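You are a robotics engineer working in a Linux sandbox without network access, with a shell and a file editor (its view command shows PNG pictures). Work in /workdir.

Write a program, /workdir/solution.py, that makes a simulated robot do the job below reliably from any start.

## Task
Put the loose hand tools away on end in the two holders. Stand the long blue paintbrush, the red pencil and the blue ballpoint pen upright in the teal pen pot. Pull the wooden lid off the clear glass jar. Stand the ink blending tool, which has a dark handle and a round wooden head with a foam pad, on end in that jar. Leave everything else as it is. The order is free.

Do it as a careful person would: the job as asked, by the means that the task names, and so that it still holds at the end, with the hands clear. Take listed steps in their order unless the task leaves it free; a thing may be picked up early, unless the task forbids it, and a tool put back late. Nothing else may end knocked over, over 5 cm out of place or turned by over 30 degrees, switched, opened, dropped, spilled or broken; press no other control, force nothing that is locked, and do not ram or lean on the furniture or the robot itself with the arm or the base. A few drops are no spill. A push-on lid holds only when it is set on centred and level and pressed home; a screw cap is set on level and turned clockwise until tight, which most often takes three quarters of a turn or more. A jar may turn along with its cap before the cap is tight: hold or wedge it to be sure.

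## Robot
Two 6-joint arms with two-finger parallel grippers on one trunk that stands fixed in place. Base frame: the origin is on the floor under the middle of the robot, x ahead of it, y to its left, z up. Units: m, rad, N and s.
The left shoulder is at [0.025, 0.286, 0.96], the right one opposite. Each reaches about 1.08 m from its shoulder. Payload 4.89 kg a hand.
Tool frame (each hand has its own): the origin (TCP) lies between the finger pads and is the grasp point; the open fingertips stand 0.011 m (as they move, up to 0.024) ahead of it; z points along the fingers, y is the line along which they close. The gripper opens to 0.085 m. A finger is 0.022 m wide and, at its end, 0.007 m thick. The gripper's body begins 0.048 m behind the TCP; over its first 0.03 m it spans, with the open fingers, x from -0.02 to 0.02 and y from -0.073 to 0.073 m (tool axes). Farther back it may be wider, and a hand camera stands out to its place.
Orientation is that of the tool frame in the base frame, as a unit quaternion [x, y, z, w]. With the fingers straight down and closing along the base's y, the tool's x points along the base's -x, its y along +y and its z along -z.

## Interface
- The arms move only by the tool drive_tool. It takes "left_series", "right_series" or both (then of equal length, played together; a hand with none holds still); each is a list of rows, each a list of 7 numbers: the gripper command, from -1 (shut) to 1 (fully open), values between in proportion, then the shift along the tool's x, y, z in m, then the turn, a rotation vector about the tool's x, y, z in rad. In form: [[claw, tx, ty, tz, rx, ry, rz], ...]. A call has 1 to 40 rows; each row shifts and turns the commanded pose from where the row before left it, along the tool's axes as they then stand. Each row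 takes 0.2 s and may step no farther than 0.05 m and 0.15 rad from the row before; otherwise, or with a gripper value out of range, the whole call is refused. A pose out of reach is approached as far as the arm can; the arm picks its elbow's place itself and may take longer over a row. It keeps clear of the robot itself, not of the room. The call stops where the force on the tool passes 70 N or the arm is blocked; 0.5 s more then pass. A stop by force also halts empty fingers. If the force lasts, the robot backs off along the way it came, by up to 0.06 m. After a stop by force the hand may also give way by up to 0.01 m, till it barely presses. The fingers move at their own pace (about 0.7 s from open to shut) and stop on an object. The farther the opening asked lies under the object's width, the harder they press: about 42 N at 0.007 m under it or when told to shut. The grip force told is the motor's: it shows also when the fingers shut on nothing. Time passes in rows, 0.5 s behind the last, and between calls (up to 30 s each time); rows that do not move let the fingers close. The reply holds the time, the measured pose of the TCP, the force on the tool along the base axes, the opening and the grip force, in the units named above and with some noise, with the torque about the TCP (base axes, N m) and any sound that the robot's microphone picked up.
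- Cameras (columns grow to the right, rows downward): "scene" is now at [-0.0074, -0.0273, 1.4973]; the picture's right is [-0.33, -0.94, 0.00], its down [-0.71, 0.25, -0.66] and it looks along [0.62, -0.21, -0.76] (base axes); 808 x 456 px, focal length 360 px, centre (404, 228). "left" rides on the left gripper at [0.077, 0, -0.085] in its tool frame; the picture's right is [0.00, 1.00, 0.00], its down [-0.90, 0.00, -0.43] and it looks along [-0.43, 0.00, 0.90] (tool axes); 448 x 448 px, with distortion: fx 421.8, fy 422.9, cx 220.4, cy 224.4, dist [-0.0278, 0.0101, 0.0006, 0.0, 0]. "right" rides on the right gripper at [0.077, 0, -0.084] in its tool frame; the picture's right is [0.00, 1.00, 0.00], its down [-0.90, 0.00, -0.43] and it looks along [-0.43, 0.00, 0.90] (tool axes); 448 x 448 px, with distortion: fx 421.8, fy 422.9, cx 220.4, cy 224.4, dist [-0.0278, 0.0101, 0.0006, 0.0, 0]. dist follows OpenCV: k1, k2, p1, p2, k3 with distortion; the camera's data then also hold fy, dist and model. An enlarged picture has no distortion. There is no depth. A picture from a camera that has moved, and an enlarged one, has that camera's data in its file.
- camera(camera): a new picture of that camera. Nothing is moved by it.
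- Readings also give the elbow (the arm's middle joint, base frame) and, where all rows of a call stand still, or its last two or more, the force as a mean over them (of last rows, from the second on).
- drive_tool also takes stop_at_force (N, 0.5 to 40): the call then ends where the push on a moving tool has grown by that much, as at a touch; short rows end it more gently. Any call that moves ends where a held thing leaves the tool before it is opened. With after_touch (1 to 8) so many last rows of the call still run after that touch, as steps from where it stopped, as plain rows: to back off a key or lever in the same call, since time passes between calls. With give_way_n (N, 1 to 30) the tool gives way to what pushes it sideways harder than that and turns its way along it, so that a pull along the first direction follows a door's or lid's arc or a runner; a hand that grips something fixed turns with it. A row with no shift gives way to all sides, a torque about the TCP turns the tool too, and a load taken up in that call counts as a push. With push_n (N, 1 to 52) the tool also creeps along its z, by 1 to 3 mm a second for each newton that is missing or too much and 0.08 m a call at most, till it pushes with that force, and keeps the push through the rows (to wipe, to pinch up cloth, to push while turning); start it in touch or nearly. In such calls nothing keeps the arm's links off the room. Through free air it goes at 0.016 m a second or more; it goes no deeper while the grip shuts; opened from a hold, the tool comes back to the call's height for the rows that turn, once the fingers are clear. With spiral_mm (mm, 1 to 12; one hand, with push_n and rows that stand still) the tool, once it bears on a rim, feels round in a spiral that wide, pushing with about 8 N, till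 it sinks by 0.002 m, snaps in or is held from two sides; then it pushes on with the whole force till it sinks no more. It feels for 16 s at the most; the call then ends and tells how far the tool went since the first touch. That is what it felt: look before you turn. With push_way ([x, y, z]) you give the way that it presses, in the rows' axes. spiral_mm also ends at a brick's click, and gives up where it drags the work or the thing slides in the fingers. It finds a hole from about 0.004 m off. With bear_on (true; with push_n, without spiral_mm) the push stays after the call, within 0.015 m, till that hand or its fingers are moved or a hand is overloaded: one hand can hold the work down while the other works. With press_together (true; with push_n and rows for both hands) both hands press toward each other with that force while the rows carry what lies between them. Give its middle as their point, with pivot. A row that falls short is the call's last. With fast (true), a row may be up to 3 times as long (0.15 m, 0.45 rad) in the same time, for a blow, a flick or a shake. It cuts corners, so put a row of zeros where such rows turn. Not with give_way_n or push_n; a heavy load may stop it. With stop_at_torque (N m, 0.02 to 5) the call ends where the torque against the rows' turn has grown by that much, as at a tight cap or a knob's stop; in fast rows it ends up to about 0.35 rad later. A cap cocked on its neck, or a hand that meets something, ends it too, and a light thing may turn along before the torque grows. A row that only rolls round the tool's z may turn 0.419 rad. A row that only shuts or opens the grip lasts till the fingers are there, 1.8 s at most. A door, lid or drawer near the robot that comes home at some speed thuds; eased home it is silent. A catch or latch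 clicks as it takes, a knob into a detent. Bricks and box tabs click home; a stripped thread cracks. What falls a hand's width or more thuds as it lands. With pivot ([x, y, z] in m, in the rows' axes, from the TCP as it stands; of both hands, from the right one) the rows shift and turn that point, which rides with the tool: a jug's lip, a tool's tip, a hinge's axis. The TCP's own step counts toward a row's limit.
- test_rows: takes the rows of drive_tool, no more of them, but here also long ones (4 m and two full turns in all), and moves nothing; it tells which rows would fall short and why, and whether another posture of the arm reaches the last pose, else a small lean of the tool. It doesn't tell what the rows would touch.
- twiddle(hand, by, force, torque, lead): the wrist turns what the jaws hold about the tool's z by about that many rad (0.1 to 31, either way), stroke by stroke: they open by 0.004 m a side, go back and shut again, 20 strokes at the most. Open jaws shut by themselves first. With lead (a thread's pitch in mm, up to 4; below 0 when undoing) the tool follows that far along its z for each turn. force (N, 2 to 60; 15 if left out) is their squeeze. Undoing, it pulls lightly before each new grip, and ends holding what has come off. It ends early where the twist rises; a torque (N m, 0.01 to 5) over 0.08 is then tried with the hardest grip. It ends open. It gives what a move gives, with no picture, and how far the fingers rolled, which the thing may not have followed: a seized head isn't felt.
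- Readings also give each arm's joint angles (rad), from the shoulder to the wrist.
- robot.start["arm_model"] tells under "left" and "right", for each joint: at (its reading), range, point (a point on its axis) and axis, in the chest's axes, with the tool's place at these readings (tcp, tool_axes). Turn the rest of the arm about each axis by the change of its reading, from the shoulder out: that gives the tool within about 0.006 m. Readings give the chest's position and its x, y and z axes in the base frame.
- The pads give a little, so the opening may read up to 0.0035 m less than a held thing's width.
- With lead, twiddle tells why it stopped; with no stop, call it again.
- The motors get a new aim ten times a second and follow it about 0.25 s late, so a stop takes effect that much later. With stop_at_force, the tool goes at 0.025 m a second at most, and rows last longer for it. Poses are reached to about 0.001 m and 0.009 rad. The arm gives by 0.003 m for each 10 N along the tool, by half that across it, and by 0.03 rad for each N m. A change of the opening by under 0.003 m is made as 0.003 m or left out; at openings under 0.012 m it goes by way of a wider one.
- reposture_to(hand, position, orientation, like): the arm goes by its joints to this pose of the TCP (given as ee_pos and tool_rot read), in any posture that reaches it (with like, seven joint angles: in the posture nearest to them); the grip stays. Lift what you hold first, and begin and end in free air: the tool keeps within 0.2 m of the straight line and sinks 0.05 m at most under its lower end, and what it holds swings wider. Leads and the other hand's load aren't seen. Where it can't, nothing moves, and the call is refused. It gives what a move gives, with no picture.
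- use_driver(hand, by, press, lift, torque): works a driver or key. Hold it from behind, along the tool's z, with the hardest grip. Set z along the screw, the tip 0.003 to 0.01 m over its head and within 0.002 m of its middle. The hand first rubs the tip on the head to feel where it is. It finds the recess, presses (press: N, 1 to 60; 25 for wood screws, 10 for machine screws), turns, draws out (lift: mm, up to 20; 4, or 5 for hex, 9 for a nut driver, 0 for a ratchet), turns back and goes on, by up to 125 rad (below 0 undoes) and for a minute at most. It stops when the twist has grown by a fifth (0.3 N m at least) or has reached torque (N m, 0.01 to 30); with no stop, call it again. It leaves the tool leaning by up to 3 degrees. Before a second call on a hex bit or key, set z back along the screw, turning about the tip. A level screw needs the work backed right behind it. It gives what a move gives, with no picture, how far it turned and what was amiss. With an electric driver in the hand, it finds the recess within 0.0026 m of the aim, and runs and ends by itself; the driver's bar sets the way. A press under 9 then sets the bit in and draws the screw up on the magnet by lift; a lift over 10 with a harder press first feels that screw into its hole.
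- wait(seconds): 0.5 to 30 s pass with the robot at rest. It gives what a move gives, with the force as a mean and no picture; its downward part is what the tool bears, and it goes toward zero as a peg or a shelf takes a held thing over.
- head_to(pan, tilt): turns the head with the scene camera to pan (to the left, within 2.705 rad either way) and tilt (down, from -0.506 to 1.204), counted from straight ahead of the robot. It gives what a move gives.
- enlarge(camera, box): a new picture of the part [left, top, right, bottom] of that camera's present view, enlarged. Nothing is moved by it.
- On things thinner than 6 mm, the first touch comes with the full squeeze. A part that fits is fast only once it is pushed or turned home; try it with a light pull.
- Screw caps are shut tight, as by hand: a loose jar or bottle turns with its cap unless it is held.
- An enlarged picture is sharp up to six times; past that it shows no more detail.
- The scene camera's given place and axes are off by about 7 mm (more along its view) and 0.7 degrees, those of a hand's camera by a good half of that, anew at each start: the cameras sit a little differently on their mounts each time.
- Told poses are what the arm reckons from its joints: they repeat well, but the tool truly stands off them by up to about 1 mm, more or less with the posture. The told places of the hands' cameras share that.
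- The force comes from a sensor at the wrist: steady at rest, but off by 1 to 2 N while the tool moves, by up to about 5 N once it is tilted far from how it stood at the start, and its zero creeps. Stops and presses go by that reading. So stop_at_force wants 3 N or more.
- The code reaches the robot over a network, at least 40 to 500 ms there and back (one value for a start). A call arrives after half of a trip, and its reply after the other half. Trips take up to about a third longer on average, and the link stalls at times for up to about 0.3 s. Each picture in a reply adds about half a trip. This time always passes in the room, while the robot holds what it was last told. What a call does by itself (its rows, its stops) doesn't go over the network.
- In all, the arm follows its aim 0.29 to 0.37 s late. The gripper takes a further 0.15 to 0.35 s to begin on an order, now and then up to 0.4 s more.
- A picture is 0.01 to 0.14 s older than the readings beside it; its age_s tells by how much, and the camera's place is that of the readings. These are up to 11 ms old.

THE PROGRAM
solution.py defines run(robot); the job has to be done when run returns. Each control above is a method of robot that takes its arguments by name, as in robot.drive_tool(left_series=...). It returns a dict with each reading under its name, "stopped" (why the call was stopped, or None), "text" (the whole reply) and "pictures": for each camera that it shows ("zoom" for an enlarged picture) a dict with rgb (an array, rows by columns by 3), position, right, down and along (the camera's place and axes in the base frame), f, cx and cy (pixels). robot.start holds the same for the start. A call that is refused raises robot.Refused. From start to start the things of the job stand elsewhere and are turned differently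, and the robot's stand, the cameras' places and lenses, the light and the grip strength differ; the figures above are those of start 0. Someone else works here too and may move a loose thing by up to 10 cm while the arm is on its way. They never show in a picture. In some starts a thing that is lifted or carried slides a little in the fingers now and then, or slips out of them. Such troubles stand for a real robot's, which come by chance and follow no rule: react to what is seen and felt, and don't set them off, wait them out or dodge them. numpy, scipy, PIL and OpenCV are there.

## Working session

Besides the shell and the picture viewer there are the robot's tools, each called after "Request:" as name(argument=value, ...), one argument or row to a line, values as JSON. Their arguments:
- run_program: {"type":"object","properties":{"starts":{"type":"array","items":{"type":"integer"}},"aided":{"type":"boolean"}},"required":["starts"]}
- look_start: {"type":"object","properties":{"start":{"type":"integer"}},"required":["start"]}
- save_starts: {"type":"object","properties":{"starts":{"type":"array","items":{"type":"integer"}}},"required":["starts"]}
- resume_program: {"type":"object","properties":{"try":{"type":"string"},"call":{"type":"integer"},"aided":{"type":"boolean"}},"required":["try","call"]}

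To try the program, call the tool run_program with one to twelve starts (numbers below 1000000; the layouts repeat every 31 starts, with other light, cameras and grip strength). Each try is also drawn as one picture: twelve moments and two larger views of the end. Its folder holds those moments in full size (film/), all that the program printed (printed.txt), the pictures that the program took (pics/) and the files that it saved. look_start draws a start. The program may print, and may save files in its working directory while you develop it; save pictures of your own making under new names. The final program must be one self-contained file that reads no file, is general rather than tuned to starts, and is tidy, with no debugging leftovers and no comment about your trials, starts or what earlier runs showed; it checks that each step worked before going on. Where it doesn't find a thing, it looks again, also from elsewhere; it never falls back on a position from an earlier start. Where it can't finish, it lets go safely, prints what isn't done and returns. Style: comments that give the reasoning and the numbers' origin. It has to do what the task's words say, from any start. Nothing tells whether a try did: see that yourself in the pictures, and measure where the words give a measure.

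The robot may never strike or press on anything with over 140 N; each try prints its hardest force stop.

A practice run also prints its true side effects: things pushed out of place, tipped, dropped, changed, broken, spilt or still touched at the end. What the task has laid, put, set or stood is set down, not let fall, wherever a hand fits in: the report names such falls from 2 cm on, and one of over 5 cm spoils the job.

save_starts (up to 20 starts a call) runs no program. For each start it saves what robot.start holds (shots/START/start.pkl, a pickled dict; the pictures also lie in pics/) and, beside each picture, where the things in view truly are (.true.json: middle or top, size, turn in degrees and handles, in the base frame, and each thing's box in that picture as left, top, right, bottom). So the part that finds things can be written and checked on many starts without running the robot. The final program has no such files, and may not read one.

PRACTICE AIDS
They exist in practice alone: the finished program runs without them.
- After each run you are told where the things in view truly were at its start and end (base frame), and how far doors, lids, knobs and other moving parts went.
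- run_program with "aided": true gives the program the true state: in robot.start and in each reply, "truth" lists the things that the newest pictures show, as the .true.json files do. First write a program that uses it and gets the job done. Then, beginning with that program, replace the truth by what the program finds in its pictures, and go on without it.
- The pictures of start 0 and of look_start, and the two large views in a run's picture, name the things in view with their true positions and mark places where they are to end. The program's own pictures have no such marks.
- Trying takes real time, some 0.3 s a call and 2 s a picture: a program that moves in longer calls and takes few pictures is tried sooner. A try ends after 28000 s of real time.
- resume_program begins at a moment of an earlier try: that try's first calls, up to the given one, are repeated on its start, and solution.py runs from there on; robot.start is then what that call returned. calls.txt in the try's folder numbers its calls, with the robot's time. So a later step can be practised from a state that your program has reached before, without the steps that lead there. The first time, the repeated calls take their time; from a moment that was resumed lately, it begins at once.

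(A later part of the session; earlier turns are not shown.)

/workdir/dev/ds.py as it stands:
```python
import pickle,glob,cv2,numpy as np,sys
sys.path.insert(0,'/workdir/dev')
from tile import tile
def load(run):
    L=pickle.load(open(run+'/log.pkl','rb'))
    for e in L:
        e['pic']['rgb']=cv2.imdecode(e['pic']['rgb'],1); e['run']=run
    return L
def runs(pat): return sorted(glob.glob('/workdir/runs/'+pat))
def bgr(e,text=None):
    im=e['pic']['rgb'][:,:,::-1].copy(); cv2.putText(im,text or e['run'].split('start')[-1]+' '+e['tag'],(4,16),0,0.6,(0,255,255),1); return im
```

```bash
cd /workdir; cat src/70_job.py
```

```text
# ---------------------------------------------------------------------------------------------
# The job.
# ---------------------------------------------------------------------------------------------

class Job:
    """Surveys the table, does the next step that is still open, and so on until none is left."""

    MOST_TRIES = 7          # of one step
    SURVEY, LAST_LOOK = "survey the table", "take a last look at the holders"

    def __init__(self, robot):
        self.room = Room()
        self.rig = Rig(robot, self.room)
        self.planner = Planner(self.rig)
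        self.eyes = Eyes(self.rig, self.planner)
        self.held = {}              # by hand: the tool in it and its line in the hand's frame
        self.jar_home = None        # where the jar stood, as long as it has been carried off
        self.checked = False        # whether both holders were looked at since the last step

    # ----- Small moves

    def set_down(self, hand, pose, window):
        """Lower the hand until it touches, which has to be within a window round this pose."""
        touched = self.rig.feel(hand, shifted(pose, -window * UP), 2 * window)
        if not touched:
            raise Trouble(f"the {hand} hand met nothing on its way down")
        if self.rig.pose(hand)[2, 3] - pose[2, 3] > window:
            raise Trouble(f"the {hand} hand met something too soon on its way down")

    def expect_grip(self, hand, width, what):
        """The pads give by up to 0.0035 m, and a tapered thing is gripped a little off its place."""
        if abs(self.rig.width(hand) - width) > min(0.006, 0.7 * width):
            raise Trouble(f"the {what} is not in the {hand} hand")

    def release(self, hand, opening):
        self.rig.grip(hand, opening)
        self.rig.load[hand] = EMPTY
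        self.held.pop(hand, None)

    def hold(self, hand, tool, held):
        self.held[hand] = tool, held
        self.rig.load[hand] = tool.spheres(held)

    # ----- The jar

    def enclose(self, hand, pose, run):
        """Slide the open fingers over the jar along their length, and grip.

        They clear it by only 0.0025 m a side. If one touches, the hand tries a little to the side.
        """
        for aside in (0, 0.002, -0.002, 0.004, -0.004):
            goal = shifted(pose, aside * pose[:3, 1])
            self.rig.glide(hand, backed(goal, run))
            if not self.rig.feel(hand, goal, run):
                self.rig.grip(hand, 0)
                self.expect_grip(hand, 2 * CAN_RADIUS, "jar")
                return
            self.rig.glide(hand, backed(goal, run))
        raise Trouble(f"the {hand} hand did not get round the jar")

    def take_jar(self, hand, grip):
        """Grip the jar or its lid from above. Returns the wrist's force from before."""
        planned = self.room.cans["jar"].centre
        self.rig.asked[hand] = FULL_OPENING
        self.rig.travel(hand, backed(grip, 0.085))
        seen = self.eyes.spot_can([self.eyes.snap(hand)], "jar", planned, 0.03)
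        if seen is None or flat_distance(seen, planned) > 0.015:
            raise Trouble("the jar is not where it was")
        shift = seen - planned
        empty = self.rig.force(hand)
        self.enclose(hand, shifted(grip, shift), 0.032 if self.room.jar_is_open() else 0.023)
        return empty

    def carry_jar(self, hand, way):
        """Carry the gripped jar low along a way and stand it at its end."""
        start, can = self.rig.pose(hand), self.room.cans["jar"]
        stations = [shifted(start, point - can.centre + LIFT * UP) for point in [can.centre, *way[1:]]]
        try:
            self.rig.glide(hand, stations[0], 0.1)
            path = np.concatenate([straight(a, b) for a, b in zip(stations, stations[1:])])
            if self.rig.follow(hand, path, 0.35):
                raise Trouble("carrying the jar was stopped")
            self.set_down(hand, shifted(stations[-1], -LIFT * UP), LIFT - 0.002)
            self.expect_grip(hand, 2 * CAN_RADIUS, "jar")
        finally:
            self.room.put_can("jar", can.centre + self.rig.pose(hand)[:3, 3] - start[:3, 3], can.bore < 0)

    def open_jar(self):
        rig, room = self.rig, self.room
        self.eyes.inspect("jar")
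        self.rig.park_both()
        if room.jar_is_open():
            return
        plan = self.planner.opening()
        if plan is None:
            raise Trouble("the hands cannot both get at the jar")
        top, side = plan.top_hand, OTHER[plan.top_hand]
        empty = self.take_jar(top, plan.grip)
        if len(plan.way) > 1:
            if self.jar_home is None:
                self.jar_home = room.cans["jar"].centre
            self.carry_jar(top, plan.way)
        centre = room.cans["jar"].centre
        side_grip = shifted(plan.side, centre - plan.way[-1])
        rig.asked[side] = FULL_OPENING
        rig.travel(side, backed(side_grip, SIDE_RUN))
        self.enclose(side, side_grip, 0.045)

        grip = rig.pose(top)
        self.eyes.lid_pulled = True
        rig.glide(top, shifted(grip, PULL * UP), 0.08)
        self.expect_grip(top, 2 * CAN_RADIUS, "lid")
        self.release(side, FULL_OPENING)
        rig.glide(side, backed(rig.pose(side), SIDE_RUN))
        # The lid weighs 0.5 N, and 3.3 N with the jar hanging from it.
        if empty[2] - rig.force(top)[2] > 1.9:
            raise Trouble("the lid did not come off")
        room.put_can("jar", centre)
        rig.park(side)
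        self.lay_lid(top, grip, plan.way)

    def lay_lid(self, hand, grip, way):
        """`grip` is the pose in which the hand held the lid on the jar. The jar's way back stays free."""
        rig, centre = self.rig, self.room.cans["jar"].centre
        middle = centre + (HEIGHT["closed jar"] - HEIGHT["lid"] / 2) * UP
        ring = to_local(grip, middle + (CAN_RADIUS - HEIGHT["lid"] / 2) * heading(circle(8)))
        rig.load[hand] = np.column_stack([ring, np.full(len(ring), HEIGHT["lid"] / 2)])
        home = [] if self.jar_home is None else [self.jar_home]
        rest = self.planner.lid_rest(hand, grip, centre, home + way + [centre])
        if rest is None:
            raise Trouble("there is no place for the lid")
        rig.travel(hand, shifted(rest, 0.06 * UP), 0.5)
        self.set_down(hand, rest, 0.012)
        self.expect_grip(hand, 2 * CAN_RADIUS, "lid")
        self.room.put_can("lid", to_base(rig.pose(hand), ring.mean(0)))
        self.release(hand, FULL_OPENING)
        rig.glide(hand, backed(rig.pose(hand), 0.05))

    def return_jar(self):
        self.eyes.inspect("jar")
        self.rig.park_both()
        if flat_distance(self.room.cans["jar"].centre, self.jar_home) > 0.02:
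            plan = self.planner.jar_move(self.room.cans["jar"].centre, self.jar_home)
            if plan is None:
                raise Trouble("there is no way back for the jar")
            hand, grip, way = plan
            self.take_jar(hand, grip)
            self.carry_jar(hand, way)
            self.release(hand, FULL_OPENING)
            self.rig.glide(hand, backed(self.rig.pose(hand), 0.06))
        self.jar_home = None

    # ----- The tools

    def look_again(self, hand, tool, line):
        """The line of a tool on the table, as seen by the hand that is about to take it."""
        line, score = find_again(self.eyes.snap(hand), tool, line)
        if score < LEAST_PART_FIT:
            raise Trouble(f"the {tool.name} is not where it was")
        return line

    def pick(self, tool, pinch):
        """Pinch a lying tool off the table and lift it."""
        rig, hand, line = self.rig, pinch.hand, self.room.tools[tool.name][1]
        opening, width = working_opening(tool, pinch.along), 2 * tool.radius(pinch.along)
        rig.asked[hand] = opening
        rig.travel(hand, shifted(pick_pose(tool, line, pinch), HOVER * UP))
        line = self.look_again(hand, tool, line)
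        pose = pick_pose(tool, line, pinch)
        rig.glide(hand, shifted(pose, (HOVER - 0.01) * UP))
        # The table is felt for. The fingers then rise by as much as they grow in closing, and 0.001 m.
        rise = (tip_ahead(width) - tip_ahead(opening)) * np.cos(pinch.tilt) + 0.001
        self.set_down(hand, shifted(pose, -rise * UP), 0.005)
        rig.glide(hand, shifted(pose, max(rig.pose(hand)[2, 3] + rise - pose[2, 3], 0) * UP), 0.1)
        rig.grip(hand, 0)
        self.expect_grip(hand, width, tool.name)
        self.hold(hand, tool, line_to_local(pose, line))
        del self.room.tools[tool.name]
        rig.glide(hand, shifted(pose, 0.03 * UP), 0.2)
        self.expect_grip(hand, width, tool.name)

    def take(self, tool, taking, pinch=None):
        """Take a tool deep between the pads: from the other hand's pinch, or else from where it stands."""
        rig, (hand, hold, roll), giver = self.rig, taking, OTHER[taking.hand]
        line = line_to_base(rig.pose(giver), self.held[giver][1]) if pinch else self.room.tools[tool.name][1]
        opening = rig.asked[hand] = working_opening(tool, tool.grip)
        rig.travel(hand, backed(holding(line, hold, roll), TAKE_RUN))
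        # A pinched tool that is still there is within a few mm of its place. This hand sees it
        # nearly end on and could not tell that better.
        if pinch:
            self.expect_grip(giver, 2 * tool.radius(pinch.along), tool.name)
        elif tool.name not in self.room.inside(tool.holder):
            line = self.look_again(hand, tool, line)
        pose = holding(line, hold, roll)
        rig.glide(hand, backed(pose, TAKE_RUN - 0.01))
        try:
            if rig.feel(hand, pose, 0.005):
                raise Trouble(f"the fingers met something at the {tool.name}")
            rig.grip(hand, 0)
            self.expect_grip(hand, 2 * tool.radius(tool.grip), tool.name)
        except Trouble:
            rig.grip(hand, opening)
            rig.line(hand, backed(pose, TAKE_RUN), 0.2)
            raise
        self.hold(hand, tool, hold)
        if pinch:
            self.release(giver, working_opening(tool, pinch.along))
            rig.glide(giver, backed(rig.pose(giver), HOVER))
            rig.park(giver)
        else:
            clear = shifted(pose, self.planner.way_out(tool, line))
            del self.room.tools[tool.name]
            rig.glide(hand, shifted(pose, 0.005 * UP), 0.1)
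            rig.glide(hand, clear, 0.2)
        self.expect_grip(hand, 2 * tool.radius(tool.grip), tool.name)

    def grasp(self, tool):
        """Get a tool into a deep grip. Returns the hand, or None if it was only laid in a freer place."""
        line = self.room.tools[tool.name][1]
        if stands(line):
            taking = self.planner.taking(tool, line)
            if taking:
                self.take(tool, taking)
                return taking.hand
        elif plan := self.planner.handover(tool, line):
            self.pick(tool, plan.pinch)
            self.rig.travel(plan.pinch.hand, plan.offer, 0.6)
            self.take(tool, plan.taking, plan.pinch)
            return plan.taking.hand
        elif pinches := self.planner.pinches(tool, line):
            self.pick(tool, pinches[0][1])
            self.let_go(pinches[0][1].hand)
            return None
        raise Trouble(f"no hand can take the {tool.name}")

    def insert(self, hand):
        """Stand the held tool in its holder."""
        rig, (tool, held) = self.rig, self.held[hand]
        width = rig.width(hand)
        plan = self.planner.insertion(hand, tool, held, rig.pose(hand))
        # The tool may slide on the way, or the holder be moved: look until a look changes little.
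        for _ in range(4):
            if not np.isfinite(plan.cost):
                raise Trouble(f"the {tool.name} cannot be brought into the {tool.holder}")
            rig.travel(hand, plan.above, 0.5)
            held = self.eyes.watch(hand, tool, held)
            self.hold(hand, tool, held)
            rig.park(OTHER[hand])
            plan = self.planner.insertion(hand, tool, held, rig.pose(hand), plan.choice)
            if np.isfinite(plan.cost) and len(straight(rig.pose(hand), plan.above)) < 5:
                break
        else:
            raise Trouble(f"the {tool.name} did not settle over the {tool.holder}")
        rig.glide(hand, plan.above)
        try:
            self.set_down(hand, plan.down, 0.025)
            self.expect_grip(hand, width, tool.name)
        except Trouble:
            rig.line(hand, plan.above, 0.2)
            raise
        # The touch tells where the floor is along the tool; it is leaned about that point.
        down = shifted(plan.down, (rig.pose(hand)[2, 3] - plan.down[2, 3] + 0.0005) * UP)
        leaned = plan.leaned @ np.linalg.inv(plan.down) @ down
        rig.glide(hand, leaned, 0.1)
        self.room.tools[tool.name] = tool, line_to_base(plan.leaned, held)
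        self.release(hand, release_opening(tool))
        rig.glide(hand, shifted(leaned, (plan.away - plan.leaned)[:3, 3]), 0.15)

    def brush_needs_righting(self):
        """Whether the brush has slid in the pot, and a hand can get at it.

        The other rods reach too little over the rim to be taken again.
        """
        if BRUSH.name not in self.room.inside("pot"):
            return False
        line = self.room.tools[BRUSH.name][1]
        slid = angle_between(line.axis, UP) > 0.4       # midway between how it is left and its far rest
        return slid and self.planner.taking(BRUSH, line) is not None

    def put_away(self, tool):
        """Take a tool to its holder. If the brush slides in the pot meanwhile, it is stood anew."""
        self.eyes.inspect(tool.holder)
        self.eyes.inspect(tool.name)
        if tool.name in self.room.inside(tool.holder):
            return
        for _ in range(4):
            self.rig.park_both()
            hand = self.grasp(tool)
            if hand is None:
                return
            self.insert(hand)
            self.rig.park(hand)
            self.eyes.check_holder(tool.holder)
            if not self.brush_needs_righting():
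                return
            tool = BRUSH
            self.eyes.inspect("pot")
            self.eyes.check_holder("pot")

    # ----- The whole

    def let_go(self, hand):
        """Put down what a hand still holds, open it and draw it clear."""
        rig = self.rig
        if rig.asked[hand] == 0 and rig.width(hand) > 0.002:
            if hand in self.held:
                with contextlib.suppress(Trouble):      # failing that, it is put down where it is
                    rig.park(OTHER[hand])
                    pose = self.planner.laying(hand, *self.held[hand])
                    if pose is not None:
                        rig.travel(hand, shifted(pose, HOVER * UP), 0.5)
            pose = rig.pose(hand)
            rig.feel(hand, shifted(pose, (TABLE - pose[2, 3]) * UP), 0.0)
        if rig.asked[hand] == 0:
            self.release(hand, min(rig.width(hand) + 0.012, FULL_OPENING))
        rig.draw_clear(hand)

    def check(self):
        for holder in ("jar", "pot"):
            self.eyes.check_holder(holder)
        self.checked = True

    def open_steps(self):
        """What is left to do, in the best order: a description, an action and whether it can be done now."""
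        room, steps = self.room, []
        if self.eyes.head_shift is None:
            steps.append(("calibrate the cameras", self.eyes.align, True))
        for tool in TOOLS:
            if tool.name not in room.tools:         # hidden from the head; the arms must know to avoid it
                steps.append((f"find the {tool.name}", functools.partial(self.eyes.inspect, tool.name), True))
        if not room.jar_is_open():
            steps.append(("pull the lid off the jar", self.open_jar, True))
        if self.jar_home is not None:
            steps.append(("put the jar back in its place", self.return_jar, True))
        for tool in TOOLS:
            if tool.name not in room.inside(tool.holder):
                ready = room.jar_is_open() if tool.holder == "jar" else "pot" in room.cans
                action = functools.partial(self.put_away, tool)
                steps.append((f"stand the {tool.name} in the {tool.holder}", action, ready))
        if not self.checked:
            steps.append((self.LAST_LOOK, self.check, True))
        return steps

    def free_hands(self):
        """Leave both hands empty and clear. The empty one goes first, so that the other has room."""
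        for hand in sorted(HANDS, key=lambda hand: hand in self.held):
            try:
                self.let_go(hand)
            except (Trouble, self.rig.robot.Refused) as trouble:
                print(f"Could not free the {hand} hand: {trouble}")

    def work(self):
        tries, failures = Counter(), Counter()
        while failures[self.SURVEY] < self.MOST_TRIES:
            name = self.SURVEY
            try:
                self.rig.park_both()
                self.eyes.survey()
                steps = [step for step in self.open_steps() if step[2] and tries[step[0]] < self.MOST_TRIES]
                if not steps:
                    break
                # A step that keeps failing waits for the others, which may clear its way.
                steps.sort(key=lambda step: (step[0] == self.LAST_LOOK, failures[step[0]] // 3))
                name, action, _ = steps[0]
                tries[name] += 1
                self.planner.whim, self.checked = 0.3 * failures[name], False
                action()
            except Exception as trouble:        # whatever went wrong, no hand may be left holding on
                print(f"Could not {name}: {trouble}")
                failures[name] += 1
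                self.free_hands()
        left = [name for name, _, _ in self.open_steps()]
        print("Not done: " + "; ".join(left) if left else "The job is done.")


def run(robot):
    Job(robot).work()
```

```bash
cd /workdir; cat src/50_plan.py
```

```text
# ---------------------------------------------------------------------------------------------
# Plans. Each lists the ways to do a step, drops those out of reach or too tight, and takes the
# cheapest. A cost of 1 is about one joint at its limit, or a bare touch with something.
# ---------------------------------------------------------------------------------------------

EMPTY = np.zeros((0, 4))
BETWEEN_PADS = np.array([[0, 0, ahead, 0.011] for ahead in (0.01, -0.003, -0.016, -0.03)])      # as spheres
HOVER = 0.045           # the hand takes its last look from this height over a tool
TILTS = (0.0, -0.3, 0.3, -0.6, 0.6)     # of a hand that picks; more would bring its body to the table
LIFT = 0.018            # the jar is carried just clear of the lying rods, which are 0.01 m thick
SIDE_RUN = 0.09         # the side hand starts this far back, with its fingertips clear of the jar
PULL = 0.035            # the lid's plug is 0.01 m long
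TAKE_RUN = 0.075        # a hand that takes a tool over starts this far back, clear of its top

# The heights of the fingertips when a hand takes a can from above. On the closed jar they stay
# 0.003 m above the glass.
TIP_HEIGHT = {"lid": HEIGHT["closed jar"] - LID_RIM + 0.003, "jar": HEIGHT["jar"] - 0.022}

# A grip on a lying tool, `along` from its foot and tilted toward that.
Pinch = namedtuple("Pinch", "hand along tilt flip")
Taking = namedtuple("Taking", "hand hold roll")
Handover = namedtuple("Handover", "pinch offer taking")
Insertion = namedtuple("Insertion", "cost above down leaned away choice")
Opening = namedtuple("Opening", "top_hand grip way side")


def tightness(gap):
    """A cost that grows from 0 at a gap of 0.03 m to 1 at a touch."""
    return np.clip(1 - gap / 0.03, 0, 1) ** 2


def working_opening(tool, along):
    """The opening with which the fingers go round a tool: 0.012 m to spare on either side."""
    return 2 * tool.radius(along) + 0.024


def release_opening(tool):
    """In the jar there is room for only 0.004 m a side."""
    return 2 * tool.radius(tool.grip) + (0.008 if tool.holder == "jar" else 0.022)


def pick_pose(tool, line, pinch):
    """The hand on a lying tool, with the pads' lowest corner 0.001 m over the table."""
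    point = tool.point(line, pinch.along)
    pose = reaching(point, azimuth_of(-line.axis), pinch.tilt, pinch.flip)
    # A tilted pad meets the tool as far from its lower edge as from its end.
    inset = (point[2] - TABLE - 0.001) / (np.cos(pinch.tilt) + abs(np.sin(pinch.tilt)))
    pose = shifted(pose, (PAD_HALF_WIDTH - inset) * np.sign(pinch.tilt) * pinch.flip * pose[:3, 0])
    return backed(pose, tip_ahead(2 * tool.radius(pinch.along)) - inset)


def deep_hold(tool, slant):
    """The line of a tool, in the hand's frame, that crosses the middle of the pads at this angle."""
    axis = -np.array([np.sin(slant), 0, np.cos(slant)])
    return Line((tip_ahead(2 * tool.radius(tool.grip)) - tool.depth) * UP - tool.grip * axis, axis)


def holding(line, held, roll):
    """The hand that has a tool on this line, given its line in the hand's frame.

    `roll` turns the hand about the tool; at 0 the fingers close along a level line.
    """
    level, roll = unit(np.cross(UP + [1e-6, 0, 0], line.axis)), np.asarray(roll)[..., None]
    across = np.cos(roll) * level + np.sin(roll) * np.cross(line.axis, level)
    closing = np.cross(held.axis, np.cross([0, 1, 0], held.axis))
    return make_pose(line.foot, across, line.axis) @ np.linalg.inv(make_pose(held.foot, closing, held.axis))


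def can_pose(centre, what, azimuth, tilt, flip):
    return backed(reaching(centre + TIP_HEIGHT[what] * UP, azimuth, tilt, flip), tip_ahead(2 * CAN_RADIUS))


class Planner:
    """Chooses hands, grips and places."""

    def __init__(self, rig):
        self.rig, self.room = rig, rig.room
        self.whim = 0.0         # chance in the costs, so that a step that failed is tried another way

    def rate(self, hand, stages, least=0.008, **how):
        """The cost of moves, each given by the same stages; infinite where one is not possible."""
        q, gap = self.rig.assess(hand, np.stack(np.broadcast_arrays(*stages), -3), **how)
        gap = gap.min(-1)
        cost = self.rig.arms[hand].strain(q).max(-1) + tightness(gap)
        cost = cost + self.whim * self.rig.random.random(gap.shape)
        unwound = np.ptp(q[..., 5], axis=-1) < np.pi    # the last joint cannot pass its limit
        return np.where((gap >= least) & unwound, cost, np.inf)

    def effort(self, hand, poses, near=None):
        """A small cost for turning the joints far from where they are, or from another pose."""
        arm = self.rig.arms[hand]
        start = self.rig.joints(hand) if near is None else arm.inverse(near)[0]
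        return 0.1 * np.abs(arm.inverse(poses)[0] - start).max(-1)

    def viewpoint(self, hand, points, distances, slants, ignore=(), extra=None):
        """The cost and the pose for the hand's camera to look at these points.

        `slants` are the angles of the line of sight from straight down. `extra` adds a cost for
        the lines of sight.
        """
        azimuth, slant, distance, flip = combinations(circle(24), slants, distances, (1, -1))
        sight = np.sin(slant)[:, None] * heading(azimuth) - np.cos(slant)[:, None] * UP
        eye = (points.min(0) + points.max(0)) / 2 - distance[:, None] * sight
        poses = reaching(eye, azimuth, slant + flip * SQUINT, flip)
        poses = shifted(poses, -poses[:, :3, :3] @ CAMERA_PLACE)
        cost = self.rate(hand, [poses], 0.025, opening=FULL_OPENING) + self.effort(hand, poses) + 0.5 * slant
        usable = np.flatnonzero(np.isfinite(cost))
        if not len(usable):
            return np.inf, None
        share = np.linspace(0.03, 0.9, 24)[:, None, None]
        rays = points + share * (eye[usable, None, None] - points)
        centres, radii = self.rig.body(OTHER[hand], loaded=False)
        blocked = self.room.things_gap(rays, ignore) < 0.005
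        blocked |= np.any(np.linalg.norm(rays[..., None, :] - centres, axis=-1) < radii + 0.005, -1)
        cost = cost[usable] + 6 * blocked.any(1).mean(-1) + distance[usable]
        if extra:
            cost += extra(sight[usable])
        return cost.min(), poses[usable[np.argmin(cost)]]

    def leanings(self, tool):
        """For 12 directions of leaning a rod in the pot: the best place for its foot, the turn and a cost.

        A rod that leans from the middle of the smooth floor slides to the far wall, to a lean of 34
        degrees. One that stands at the wall rolls round the rim. So its foot goes part of the way
        toward the rim that it is leaned on; less far where another rod is in the way.
        """
        pot, inside = self.room.cans["pot"], self.room.inside("pot")
        rim = pot.height - FLOOR
        out = BORE - tool.radius(rim) - rim * np.tan(tool.lean + np.array([0, 0.05, 0.1, 0.15]))
        # The rim's place is known to about 0.002 m. The first rod is leaned that much too far, so
        # that it does not fall on the rim. That nudges the pot, so later ones are let go short of it.
        lean = np.arctan((BORE - tool.radius(rim) - out + (-0.0015 if inside else 0.0025)) / rim)
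        toward = heading(circle(12))[:, None]
        foot = pot.centre + FLOOR * UP + out[:, None] * toward
        # The rods go to different sides. The first leans neither into the hands' way in nor, should
        # it slide, out of their reach: across the table, away from the arm that has farther to come.
        cost = 5 * (lean - lean[0]) + (not inside) * (1 - toward[..., 1] * np.sign(pot.centre[1]))
        for _, line in map(self.room.tools.get, inside):
            cost = cost + np.maximum(toward @ unit(line.axis * [1, 1, 0]) + 0.5, 0)
        others = [name for name in [*self.room.cans, *self.room.tools] if name not in inside]
        for angle in (0 * lean[:, None], lean[:, None] / 2, lean[:, None]):
            points = tool.points(Line(foot, np.cos(angle) * UP + np.sin(angle) * toward), 40)
            gap = self.room.things_gap(points, others) - tool.radius(np.linspace(0, tool.length, 40))
            cost = cost + np.clip(1 - gap.min(-1) / 0.008, 0, 2) ** 2
        best = np.arange(12), np.argmin(cost, 1)
        return foot[best], (lean[:, None] * np.cross(UP, toward))[best], cost[best]

    def insertion(self, hand, tool, held, near=None, choice=None):
        """The cheapest way to stand a held tool in its holder. An earlier choice stays while it is good."""
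        holder = self.room.cans[tool.holder]
        if tool.holder == "jar":
            # The fingers reach into the jar too. It is they that have to be in its middle.
            roll, offset = combinations(circle(24), (0, 0.003, 0.006))
            toward = unit(holding(Line(holder.centre, UP), held, roll)[:, :3, 2] * [1, 1, 0])
            foot, lean, cost = holder.centre + FLOOR * UP + offset[:, None] * toward, 0 * toward, offset
        else:
            roll, index = combinations(circle(24), np.arange(12))
            foot, lean, cost = (values[index] for values in self.leanings(tool))
        down = holding(Line(foot, UP), held, roll)
        leaned = turned(down, lean, foot)
        inside = map(self.room.tools.get, self.room.inside(tool.holder))
        tops = [other.point(line, other.length)[2] for other, line in inside]
        # The foot has to come in clear even if the tool has slid unseen to the end of the grip.
        spare = max(0.025, tool.length - tool.grip)
        above = shifted(down, (max([TABLE + holder.height] + tops) + spare - TABLE) * UP)
        away = shifted(down, TAKE_RUN * UP) if tool.holder == "jar" else backed(leaned, TAKE_RUN)
        halfway = shifted(down, (above - down)[:, :3, 3] / 2)
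        # The spheres are 0.002 m too fat. That is spent only on a tool that has swung in the hand.
        least = 0.001 if near is None else -0.002
        cost = cost + self.rate(hand, [above, halfway, down, leaned, away], least, load=BETWEEN_PADS,
                                opening=release_opening(tool), ignore=[tool.name], other=False)
        if near is not None:
            cost = cost + self.effort(hand, above, near)
        still_good = choice is not None and cost[choice] < cost.min() + 0.6 + self.whim
        best = choice if still_good else np.argmin(cost)
        return Insertion(cost[best], above[best], down[best], leaned[best], away[best], best)

    def free_lines(self, tool, heights, rises):
        """Lines over the bare strip, with the foot at these heights and rising at these angles."""
        spots = self.room.spots(0.05)
        index, yaw, height, rise = combinations(np.arange(len(spots)), circle(12), heights, rises)
        axis = np.cos(rise)[:, None] * heading(yaw) + np.sin(rise)[:, None] * UP
        foot = spots[index] - tool.length / 2 * axis * [1, 1, 0] + (tool.girth + height)[:, None] * UP
        points = tool.points(Line(foot, axis), 6)
        free = np.all(self.room.things_gap(points, [tool.name]) > tool.girth + 0.02, -1)
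        free &= np.all((points[..., 0] > self.room.edge + 0.04) & (points[..., 0] < self.room.back), -1)
        return part_of(Line(foot, axis), free)

    def rate_round(self, hand, tool, along, stages, **how):
        """The cost of moves with the open fingers round a tool, wherever the other arm is."""
        how = {"opening": working_opening(tool, along), "load": EMPTY, **how}
        return self.rate(hand, stages, ignore=[tool.name], other=False, **how)

    def pinches(self, tool, line):
        """The ways to pick a lying tool up, each with its cost, the cheapest first."""
        options = []
        for pinch in itertools.starmap(Pinch, itertools.product(HANDS, tool.pinches, TILTS, (1, -1))):
            pose = pick_pose(tool, line, pinch)
            cost = self.rate_round(pinch.hand, tool, pinch.along, [shifted(pose, HOVER * UP), pose], low=True)
            if np.isfinite(cost):
                options.append((cost + abs(pinch.tilt) + 15 * abs(pinch.along - tool.pinches[0]), pinch))
        return sorted(options)

    def takings(self, hand, tool, lines, rolls):
        """The ways to take a tool deep from these lines and on to its holder, with poses and costs."""
        options = []
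        for hold in (deep_hold(tool, slant) for slant in tool.slants):
            onward = self.insertion(hand, tool, hold).cost
            for roll in rolls if np.isfinite(onward) else ():
                poses = holding(lines, hold, roll)
                cost = self.rate_round(hand, tool, tool.grip, [backed(poses, TAKE_RUN), poses])
                # The pen lies with its clip to the side, and a pad that bears on the clip holds it badly.
                cost = cost + 1.5 * (tool is PEN) * np.cos(roll) ** 2
                options.append((Taking(hand, hold, roll), poses, onward + cost))
        return options

    def way_out(self, tool, line):
        """The shift that draws a standing tool clear along its axis, and out of its holder."""
        rise = 0.025 + HEIGHT[tool.holder] * (tool.name in self.room.inside(tool.holder))
        return rise * line.axis / line.axis[2] + 0.005 * UP

    def taking(self, tool, line):
        """How to take a standing tool, or None."""
        options = []
        for hand in HANDS:
            for taking, pose, cost in self.takings(hand, tool, line, circle(12)):
                stages = [backed(pose, TAKE_RUN / 2), pose, shifted(pose, self.way_out(tool, line))]
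                # No second rod may come between the pads.
                cost += self.rate_round(hand, tool, tool.grip, stages, load=BETWEEN_PADS)
                options.append((cost, taking))
        cost, taking = min(options, key=lambda option: option[0], default=(np.inf, None))
        return taking if np.isfinite(cost) else None

    def offers(self, tool, line, pinch, lines):
        """The poses in which a hand offers a tool on these lines, and their costs. Near and low is safest."""
        pick, middles = pick_pose(tool, line, pinch), tool.middle(lines)
        poses = holding(lines, line_to_local(pick, line), np.pi * (pinch.flip < 0))
        way = 1.5 * flat_distance(middles, tool.middle(line)) + 2.5 * self.effort(pinch.hand, poses, pick)
        return poses, (self.rate_round(pinch.hand, tool, pinch.along, [backed(poses, HOVER), poses])
                       + way + 4 * (middles[:, 2] - TABLE))

    def handover(self, tool, line):
        """How one hand picks a lying tool up and the other takes it from there, or None.

        The table leaves the fingertips only 0.003 m of a rod to pinch, too little for a safe
        carry. So that grip is used for a short, low way, and the other hand's deep one for the rest.
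        """
        lines = self.free_lines(tool, (0.035, 0.09), (0.0, 0.4, 0.8))
        pinches = [(cost, pinch) for cost, pinch in self.pinches(tool, line)
                   if tool.grip - pinch.along > 0.05]       # leaves room for the other hand
        best = np.inf, None
        for giver in HANDS:
            own = [(cost, pinch) for cost, pinch in pinches if pinch.hand == giver][:8]
            options = self.takings(OTHER[giver], tool, lines, circle(4)) if own else []
            if not options:
                continue
            takings, takes, take_costs = zip(*options)
            offers, offer_costs = zip(*(self.offers(tool, line, pinch, lines) for _, pinch in own))
            offers, takes = np.array(offers), np.array(takes)
            costs = (np.array([[cost] for cost, _ in own]) + offer_costs)[:, None] + take_costs
            # Last, the two arms have to keep clear of each other.
            order = np.argsort(costs, axis=None)[:min(np.isfinite(costs).sum(), 6000)]
            for start in range(0, len(order), 300):
                giving, taking, index = np.unravel_index(order[start:start + 300], costs.shape)
                total = costs[giving, taking, index]
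                if total[0] >= best[0]:
                    break
                offer, take = offers[giving, index], takes[taking, index]
                gap = self.between_arms(giver, [offer, backed(offer, HOVER)], [take, backed(take, TAKE_RUN)],
                                        working_opening(tool, tool.pinches[0]))
                total = np.where(gap > 0.008, total + tightness(gap), np.inf)
                pick = np.argmin(total)
                if total[pick] < best[0]:
                    best = total[pick], Handover(own[giving[pick]][1], offer[pick], takings[taking[pick]])
        return best[1]

    def laying(self, hand, tool, held):
        """A pose that lays a held tool on a free part of the table, in both hands' reach, or None."""
        lines = self.free_lines(tool, (0.0,), (0.0, 0.25, 0.6, 1.0, np.pi / 2))
        rise = lines.axis[:, 2] * ((lines.axis[:, 2] < 0.99) | (tool is not INK))       # it stands by itself
        crowding = np.clip(1 - self.room.free_radius(tool.points(lines, 6)).min(-1) / 0.08, 0, 1)
        poses = np.concatenate([holding(lines, held, roll) for roll in (0, np.pi)])
        aside = np.abs(tool.middle(lines)[:, 1])
        cost = (np.tile(4 * rise + 2 * crowding + aside, 2) + 2.5 * self.effort(hand, poses)
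                + self.rate(hand, [shifted(poses, HOVER * UP), poses], low=True))
        return poses[np.argmin(cost)] if np.isfinite(cost).any() else None

    def top_grips(self, hand, centre, what):
        """Poses that take the jar or its lid from above, and their costs, the cheapest first."""
        azimuth, tilt, flip = combinations(circle(18), (0.0, 0.25, 0.5), (1, -1))
        poses = can_pose(centre, what, azimuth, tilt, flip)
        cost = self.rate_top(hand, poses) + tilt + np.where((tilt == 0) & (flip == -1), np.inf, 0)
        order = [index for index in np.argsort(cost) if np.isfinite(cost[index])]
        return poses[order], cost[order]

    def rate_top(self, hand, poses):
        return self.rate(hand, [backed(poses, 0.085), shifted(poses, PULL * UP), poses],
                         opening=FULL_OPENING, load=EMPTY, ignore=["jar"], other=False)

    def jar_way(self, hand, grip, start, goal):
        """The points of the cheapest low way for the jar, which keeps its turn, or None."""
        if flat_distance(start, goal) < 0.001:
            return [start]
        step, own = 0.0125, ["jar"] + self.room.inside("jar")
        points = np.vstack([start, goal, table_grid(*self.room.region(start, np.inf), step).reshape(-1, 3)])
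        rods = [name for name, (_, line) in self.room.tools.items() if name != INK.name and not stands(line)]
        room = np.minimum(self.room.free_radius(points, own + rods),
                          self.room.things_gap(points + (HEIGHT["jar"] + LIFT) * UP, own)) - CAN_RADIUS
        # Close to its ends the way may be as tight as they are.
        need = np.min(room[:2] - 0.002 + 0.15 * flat_distance(points[:, None], points[:2]), 1)
        usable = room >= np.minimum(need, 0.012)
        points, room = points[usable], room[usable]
        over_rods = self.room.free_radius(points, own) - CAN_RADIUS < np.minimum(room, 0.01)
        poses = shifted(grip, points - start + LIFT * UP)
        cost = (1 + over_rods + 3 * np.clip(1 - room / 0.04, 0, 2) ** 2
                + self.rate(hand, [poses], opening=FULL_OPENING, load=EMPTY, ignore=own, other=False))
        pairs = spatial.KDTree(points).query_pairs(2.3 * step, output_type="ndarray").T
        weights = flat_distance(*points[pairs]) * cost[pairs].sum(0) + 1e-9
        graph = sparse.coo_matrix((weights, pairs), (len(points), len(points)))
        _, onward = dijkstra(graph, directed=False, indices=1, return_predecessors=True)
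        way = [0]
        while onward[way[-1]] >= 0:
            way.append(onward[way[-1]])
        return list(points[way]) if way[-1] == 1 else None

    def opening(self):
        """How to open the jar: one hand takes the lid from above, the other the glass from the side.

        If both cannot get at it where it stands, the upper hand first carries it between them.
        """
        home = self.room.cans["jar"].centre
        spots = self.room.spots(0.025)
        room = self.room.free_radius(spots, ["jar"]) - CAN_RADIUS
        spots, room = np.vstack([home, spots[room > 0.015]]), np.append(1, room[room > 0.015])
        carrying = 0.6 + flat_distance(spots, home) + np.clip(1 - room / 0.04, 0, 1) / 2
        carrying[0] = 0
        index, azimuth, tilt = combinations(np.arange(len(spots)), circle(24), (1.31, 1.2))
        sides = backed(reaching(spots[index] + 0.047 * UP, azimuth, tilt), 0.005)
        best = np.inf, None
        for top_hand in HANDS:
            side_hand = OTHER[top_hand]
            grips, grip_cost = self.top_grips(top_hand, home, "lid")
            if not len(grips):
                continue
            costs = carrying[index] + self.rate(side_hand, [backed(sides, SIDE_RUN), sides],
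                                                opening=FULL_OPENING, ignore=["jar"], other=False)
            for choice in np.argsort(costs)[:150]:
                if costs[choice] + grip_cost[0] >= best[0]:
                    break
                spot, side = spots[index[choice]], sides[choice]
                tops = shifted(grips, spot - home)
                gap = self.between_arms(top_hand, [tops, shifted(tops, PULL * UP)],
                                        [side, backed(side, SIDE_RUN)])
                total = costs[choice] + grip_cost + self.rate_top(top_hand, tops) + tightness(gap)
                total[gap < 0.004] = np.inf
                pick = np.argmin(total)
                way = self.jar_way(top_hand, grips[pick], home, spot) if total[pick] < best[0] else None
                if way:
                    best = total[pick], Opening(top_hand, grips[pick], way, side)
        return best[1]

    def between_arms(self, hand, stages, other_stages, opening=FULL_OPENING):
        """The least gap between the arms, each in any of its stages, for stacks of such moves."""
        def body(name, poses):
            arm = self.rig.arms[name]
            centres, radii = arm.spheres(arm.inverse(np.stack(poses, -3))[0], gripper_spheres(opening))
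            return centres.reshape(*centres.shape[:-3], -1, 3), np.tile(radii, len(poses))

        return spheres_gap(*body(hand, stages), *body(OTHER[hand], other_stages))

    def lid_rest(self, hand, grip, start, keep_free):
        """A pose for laying the lid on the table, well away from all else, or None.

        `grip` is the hand's pose when the lid is on the jar at `start`.
        """
        spots = self.room.spots(0.03)
        room = np.minimum(self.room.free_radius(spots), self.room.things_gap(spots + 0.005 * UP) - 0.01)
        apart = self.room.things_gap(spots + 0.005 * UP)
        for a, b in zip(keep_free, keep_free[1:]):
            lane = segment_distance(spots, a, b) - CAN_RADIUS
            room, apart = np.minimum(room, lane), np.minimum(apart, lane)
        usable = np.flatnonzero(room > CAN_RADIUS + 0.012)
        index, turn = combinations(usable, (0, -0.7, 0.7, -1.4, 1.4))
        drop = HEIGHT["closed jar"] - HEIGHT["lid"]
        poses = shifted(turned(grip, turn[:, None] * UP, start), spots[index] - start - drop * UP)
        cost = self.rate(hand, [shifted(poses, 0.06 * UP), poses], low=True, opening=FULL_OPENING, load=EMPTY)
        cost += 3 * np.clip(1 - apart[index] / 0.14, 0, 1) ** 2
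        cost += 2.5 * flat_distance(spots[index], start) + 0.1 * np.abs(turn)
        return poses[np.argmin(cost)] if np.isfinite(cost).any() else None

    def jar_move(self, start, goal):
        """The hand, its grip and the way for carrying the jar, or None."""
        options = []
        for hand in HANDS:
            grips, cost = self.top_grips(hand, start, "jar" if self.room.jar_is_open() else "lid")
            if len(grips):
                cost = cost + self.rate_top(hand, shifted(grips, goal - start)) + self.effort(hand, grips)
                options += [(cost[index], hand, grips[index]) for index in np.flatnonzero(np.isfinite(cost))]
        for _, hand, grip in sorted(options, key=lambda option: option[0])[:20]:
            way = self.jar_way(hand, grip, start, goal)
            if way:
                return hand, grip, way
        return None
```

```bash
cd /workdir; awk '$1>=175 && $1<=240' runs/029_start389/trace.txt | cut -c1-220; cat dev/show.py; cat dev/wrap.py
```

```text
175   354 pic 39 scene survey
175   354   strip 0.630 0.905
175   354   can pot [0.38, 0.82, 0.0] [ 0.8229 -0.1358]  reach 0.03
175   354   can jar [0.83, 0.82, 0.0] [ 0.8385 -0.4566]  reach 0.03
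175   354   can lid [0.71, 0.0, 0.0] [ 0.7073 -0.5668]  reach 0.03
175   354   tools pencil 1.0  | paintb 0.95  | pen 0.95  3.7s
175   354 PUT_AWAY paintbrush
178   362 pic 40 right inspect
178   362   can pot [0.95] [ 0.8226 -0.137 ]  reach 0.2
183   370 pic 41 left inspect
183   370   tools paintb 0.94  0.8s
185   374   handover paintbrush left @0.085 t0.0 f1 [0.83   0.2075 0.8199] slant -0.85 roll 3.1 4.1s
185   374 PICK paintbrush 
188   382 pic 42 left pick
188   382   again paintbrush 0.54  moved [ 0.1 -1.3  0. ]
191   388   stop stopped in row 10 (left hand): the force on the tool changed []
191   388   feel left True short [-0.5  0.1  5.3] last 10 F [ 0.9 -0.2  1.3]
193   392   grip left 0.000 -> 0.0092
196   399 TAKE paintbrush  
201   411   feel right False short [0.4 0.1 0.7] last 5 F [-0.3 -0.6 -1.1]
202   413   grip right 0.000 -> 0.0068
203   414   grip left 0.031 -> 0.0312
206   420 INSERT right
211   432 pic 43 left watch
211   432   can pot [0.92] [ 0.8192 -0.1699]  reach 0.12
211   432   held paintbrush 0.87 foot moved [-31.6   0.   44. ] swing 3.4  prior 
214   436 pic 44 left watch/inspect
214   436   can pot [0.8] [ 0.8193 -0.1673]  reach 0.2
221   447 pic 45 left watch
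221   447   can pot [0.94] [ 0.8193 -0.1685]  reach 0.12
221   447   held paintbrush 0.94 foot moved [-0.6  0.  -0.2] swing 0.2  prior 
226   465   stop stopped in row 20 (right hand): the force on the tool change []
226   465   feel right True short [-0.1 -0.5 33.9] last 50 F [ 1.9 -0.5 -0.5]
228   470   grip right 0.030 -> 0.0308
234   483 pic 46 right check_holder
237   486 pic 47 right check_holder
237   486   upright paintbrush 0.65 lean 34  prior 
240   493 pic 48 right inspect
240   493   can pot [0.88] [ 0.8174 -0.1669]  reach 0.2
import sys; sys.path.insert(0,'/workdir/dev')
from ds import *
# show.py run cols scale idx...
L=load(glob.glob('/workdir/runs/'+sys.argv[1]+'*')[0])
tile([bgr(L[int(i)],i+' '+L[int(i)]['tag']) for i in sys.argv[4:]],'/workdir/view/a.png',int(sys.argv[2]),float(sys.argv[3]))


# ======================= development wrapper (not part of the program) =======================
import pickle, sys, time, traceback
np.set_printoptions(precision=4, suppress=True, linewidth=200)
TRUE_NAME = {'paintbrush': 'art brush', 'pot': 'teal pen pot', 'jar': 'glass storage jar', 'closed jar': 'lid'}
class Spy:
    def __init__(s, robot):
        s.r = robot; s.start = robot.start; s.Refused = robot.Refused; s.T = {}; s.log = []; s.n = 0; s.last = robot.start
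        s.note(robot.start)
    def note(s, r):
        tr = r.get('truth') or []
        if isinstance(tr, dict): tr = tr.get('things', [])
        for t in tr: s.T[t['name']] = t
    def __getattr__(s, k):
        f = getattr(s.r, k)
        def g(**kw):
            s.n += 1
            r = f(**kw); s.note(r)
            if 'left_ee_pos' in r: s.last = r
            if k in ('camera', 'enlarge'):
                p = dict(list(r['pictures'].values())[0]); p['rgb'] = cv2.imencode('.jpg', p['rgb'], [cv2.IMWRITE_JPEG_QUALITY, 98, cv2.IMWRITE_JPEG_SAMPLING_FACTOR, cv2.IMWRITE_JPEG_SAMPLING_FACTOR_444])[1]
                st = [fr.name for fr in traceback.extract_stack() if fr.name in ('survey','align','inspect','calibrate','watch','check_holder','pick','take','take_jar')]
                j = JOB[0]
                s.log.append(dict(n=s.n, tag='/'.join(st), cam=kw['camera'], pic=p, truth=dict(s.T), mount=dict(j.eyes.mount), head_shift=j.eyes.head_shift,
                                  poses={h: j.rig.pose(h) for h in HANDS}, held={h: (t.name, t not in TOOLS, tuple(l)) for h, (t, l) in j.held.items()},
                                  tools={n: (t not in TOOLS, tuple(l)) for n, (t, l) in j.room.tools.items()}, cans={n: tuple(c) for n, c in j.room.cans.items()}))
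                say('pic', len(s.log) - 1, kw['camera'], '/'.join(st))
            elif r.get('stopped') or 'heard' in r.get('text', ''):
                say('  stop', str(r.get('stopped'))[:60], [l for l in r['text'].split('\n') if 'heard' in l])
            return r
        return g
JOB = []; SPY = []; OUT = []
def say(*a):
    OUT.append('%3d %5.0f ' % (SPY[0].n, SPY[0].last.get('clock', 0)) + ' '.join(str(x) for x in a))
def true_c(name):
    t = SPY[0].T.get(TRUE_NAME.get(name, name))
    return None if t is None else np.array(t['centre'])
def err(p, name, k=2):
    c = true_c(name)
    return '' if c is None or p is None else 'err' + str(((np.asarray(p) - c)[:k] * 1000).round(1))
def hook(owner, name, after):
    f = owner[name] if isinstance(owner, dict) else getattr(owner, name)
    def g(*a, **k):
        t0 = time.process_time()
        r = f(*a, **k)
        try: after(r, time.process_time() - t0, *a, **k)
        except Exception as e: say('hook', name, repr(e))
        return r
    if isinstance(owner, dict): owner[name] = g
    else: setattr(owner, name, g)
G = globals(); SC = []
hook(G, 'find_centre', lambda r, t, *a, **k: SC.append(round(r[1], 2)))
def _can(r, t, s, pictures, kind, near, reach):
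    say('  can', kind, SC[-len(pictures):], None if r is None else r[:2], err(r, kind), 'reach', np.max(reach))
hook(Eyes, 'fit_can', _can)
def _tools(r, t, s, pictures, near, reach):
    say('  tools', ' | '.join('%s%s %s %s' % (n[:6], ' up' * stands(l), TS.get((n, l.foot.tobytes())), err(TOOL_NAMED[n].middle(l), n)) for n, l in r.items()), '%.1fs' % t)
TS = {}
def _ts(r, t, p, tool, *a, **k):
    if r[0] is not None: TS[tool.name, r[0].foot.tobytes()] = round(r[1], 2)
hook(G, 'find_lying', _ts); hook(G, 'find_standing', _ts)
hook(Eyes, 'spot_tools', _tools)
hook(G, 'find_again', lambda r, t, p, tool, line: say('  again', tool.name, round(r[1], 2), err(tool.middle(r[0]), tool.name), 'moved', ((tool.middle(r[0]) - tool.middle(line)) * 1000).round(1)))
hook(G, 'find_held', lambda r, t, p, tool, pose, e: say('  held', tool.name, round(r[1], 2), 'foot moved', ((r[0].foot - e.foot) * 1000).round(1), 'swing %.1f' % np.degrees(angle_between(r[0].axis, e.axis)), err(tool.middle(line_to_base(pose, r[0])), tool.name, 3), 'prior', err(tool.middle(line_to_base(pose, e)), tool.name, 3)))
hook(G, 'find_upright', lambda r, t, p, tool, c, e=None: say('  upright', tool.name, round(r[1], 2), 'lean %.0f' % np.degrees(angle_between(r[0].axis, UP)), err(tool.middle(r[0]), tool.name, 3), 'prior', err(tool.middle(e), tool.name, 3) if e else ''))
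hook(G, 'find_mount', lambda r, t, v, g: say('  mount', (r[0].ravel() * 1000).round(1), 'agree %.2f' % r[1], len(v), '%.1fs' % t))
hook(Eyes, 'measure_strip', lambda r, t, s, p: say('  strip %.3f %.3f' % (s.room.edge, s.room.back)))
hook(Rig, 'grip', lambda r, t, s, hand, o: say('  grip', hand, '%.3f -> %.4f' % (o, r)))
hook(Rig, 'feel', lambda r, t, s, hand, goal, last: say('  feel', hand, r, 'short', ((s.pose(hand) - goal)[:3, 3] * 1000).round(1), 'last %.0f' % (last * 1000), 'F', s.force(hand).round(1)))
hook(Planner, 'handover', lambda r, t, s, tool, line: say('  handover', tool.name, r and '%s @%.3f t%.1f f%d' % r.pinch, r and r.offer[:3, 3], r and 'slant %.2f roll %.1f' % (np.arcsin(-r.taking.hold.axis[0]), r.taking.roll), '%.1fs' % t))
hook(Planner, 'opening', lambda r, t, s: say('  opening', r and (r.top_hand, 'tilt %.2f' % angle_between(r.grip[:3, 2], -UP), [w[:2] for w in r.way]), '%.1fs' % t))
def announce(name):
    f = getattr(Job, name)
    def g(s, *a, **k):
        say(name.upper(), *[getattr(x, 'name', x if isinstance(x, str) else '') for x in a])
        try: return f(s, *a, **k)
        except Trouble as e:
            say('TROUBLE in', name, e); raise
    setattr(Job, name, g)
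for _n in ('open_jar', 'lay_lid', 'return_jar', 'put_away', 'pick', 'take', 'insert', 'let_go', 'check'): announce(_n)
def run(robot):
    for l in (JOB, SPY, OUT): l.clear()
    spy = Spy(robot); SPY.append(spy); t0 = time.time(); c0 = time.process_time()
    job = Job(spy); JOB.append(job)
    try: job.work()
    except Exception:
        OUT.append(traceback.format_exc()); print(traceback.format_exc()[-700:])
    print('calls', spy.n, 'pics', len(spy.log), 'real %.0f cpu %.0f' % (time.time() - t0, time.process_time() - c0))
    open('trace.txt', 'w').write('\n'.join(OUT) + '\n'); pickle.dump(spy.log, open('log.pkl', 'wb'))
```

```bash
cd /workdir/dev; export OMP_NUM_THREADS=1 OPENBLAS_NUM_THREADS=1; python show.py 029_start389 3 1.0 40 43 44 45 46 47; cat ../runs/029_start389/calls.txt | sed -n '196,216p' | cut -c1-260; ls ../runs/029_start389
```

```text
196 399.1 s drive_tool
197 399.2 s test_rows
198 403.9 s drive_tool
199 405.5 s drive_tool
200 409.0 s drive_tool
201 411.0 s drive_tool
202 412.7 s drive_tool
203 414.3 s drive_tool
204 416.2 s drive_tool
205 416.3 s test_rows
206 420.5 s drive_tool
207 420.6 s test_rows
208 427.5 s drive_tool
209 427.7 s test_rows
210 432.1 s drive_tool
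211 432.1 s camera
212 433.3 s test_rows
213 435.7 s drive_tool
214 435.8 s camera
215 436.4 s test_rows
216 440.7 s drive_tool
calls.txt
film
film.png
log.pkl
pics
printed.txt
solution.py
trace.txt
```

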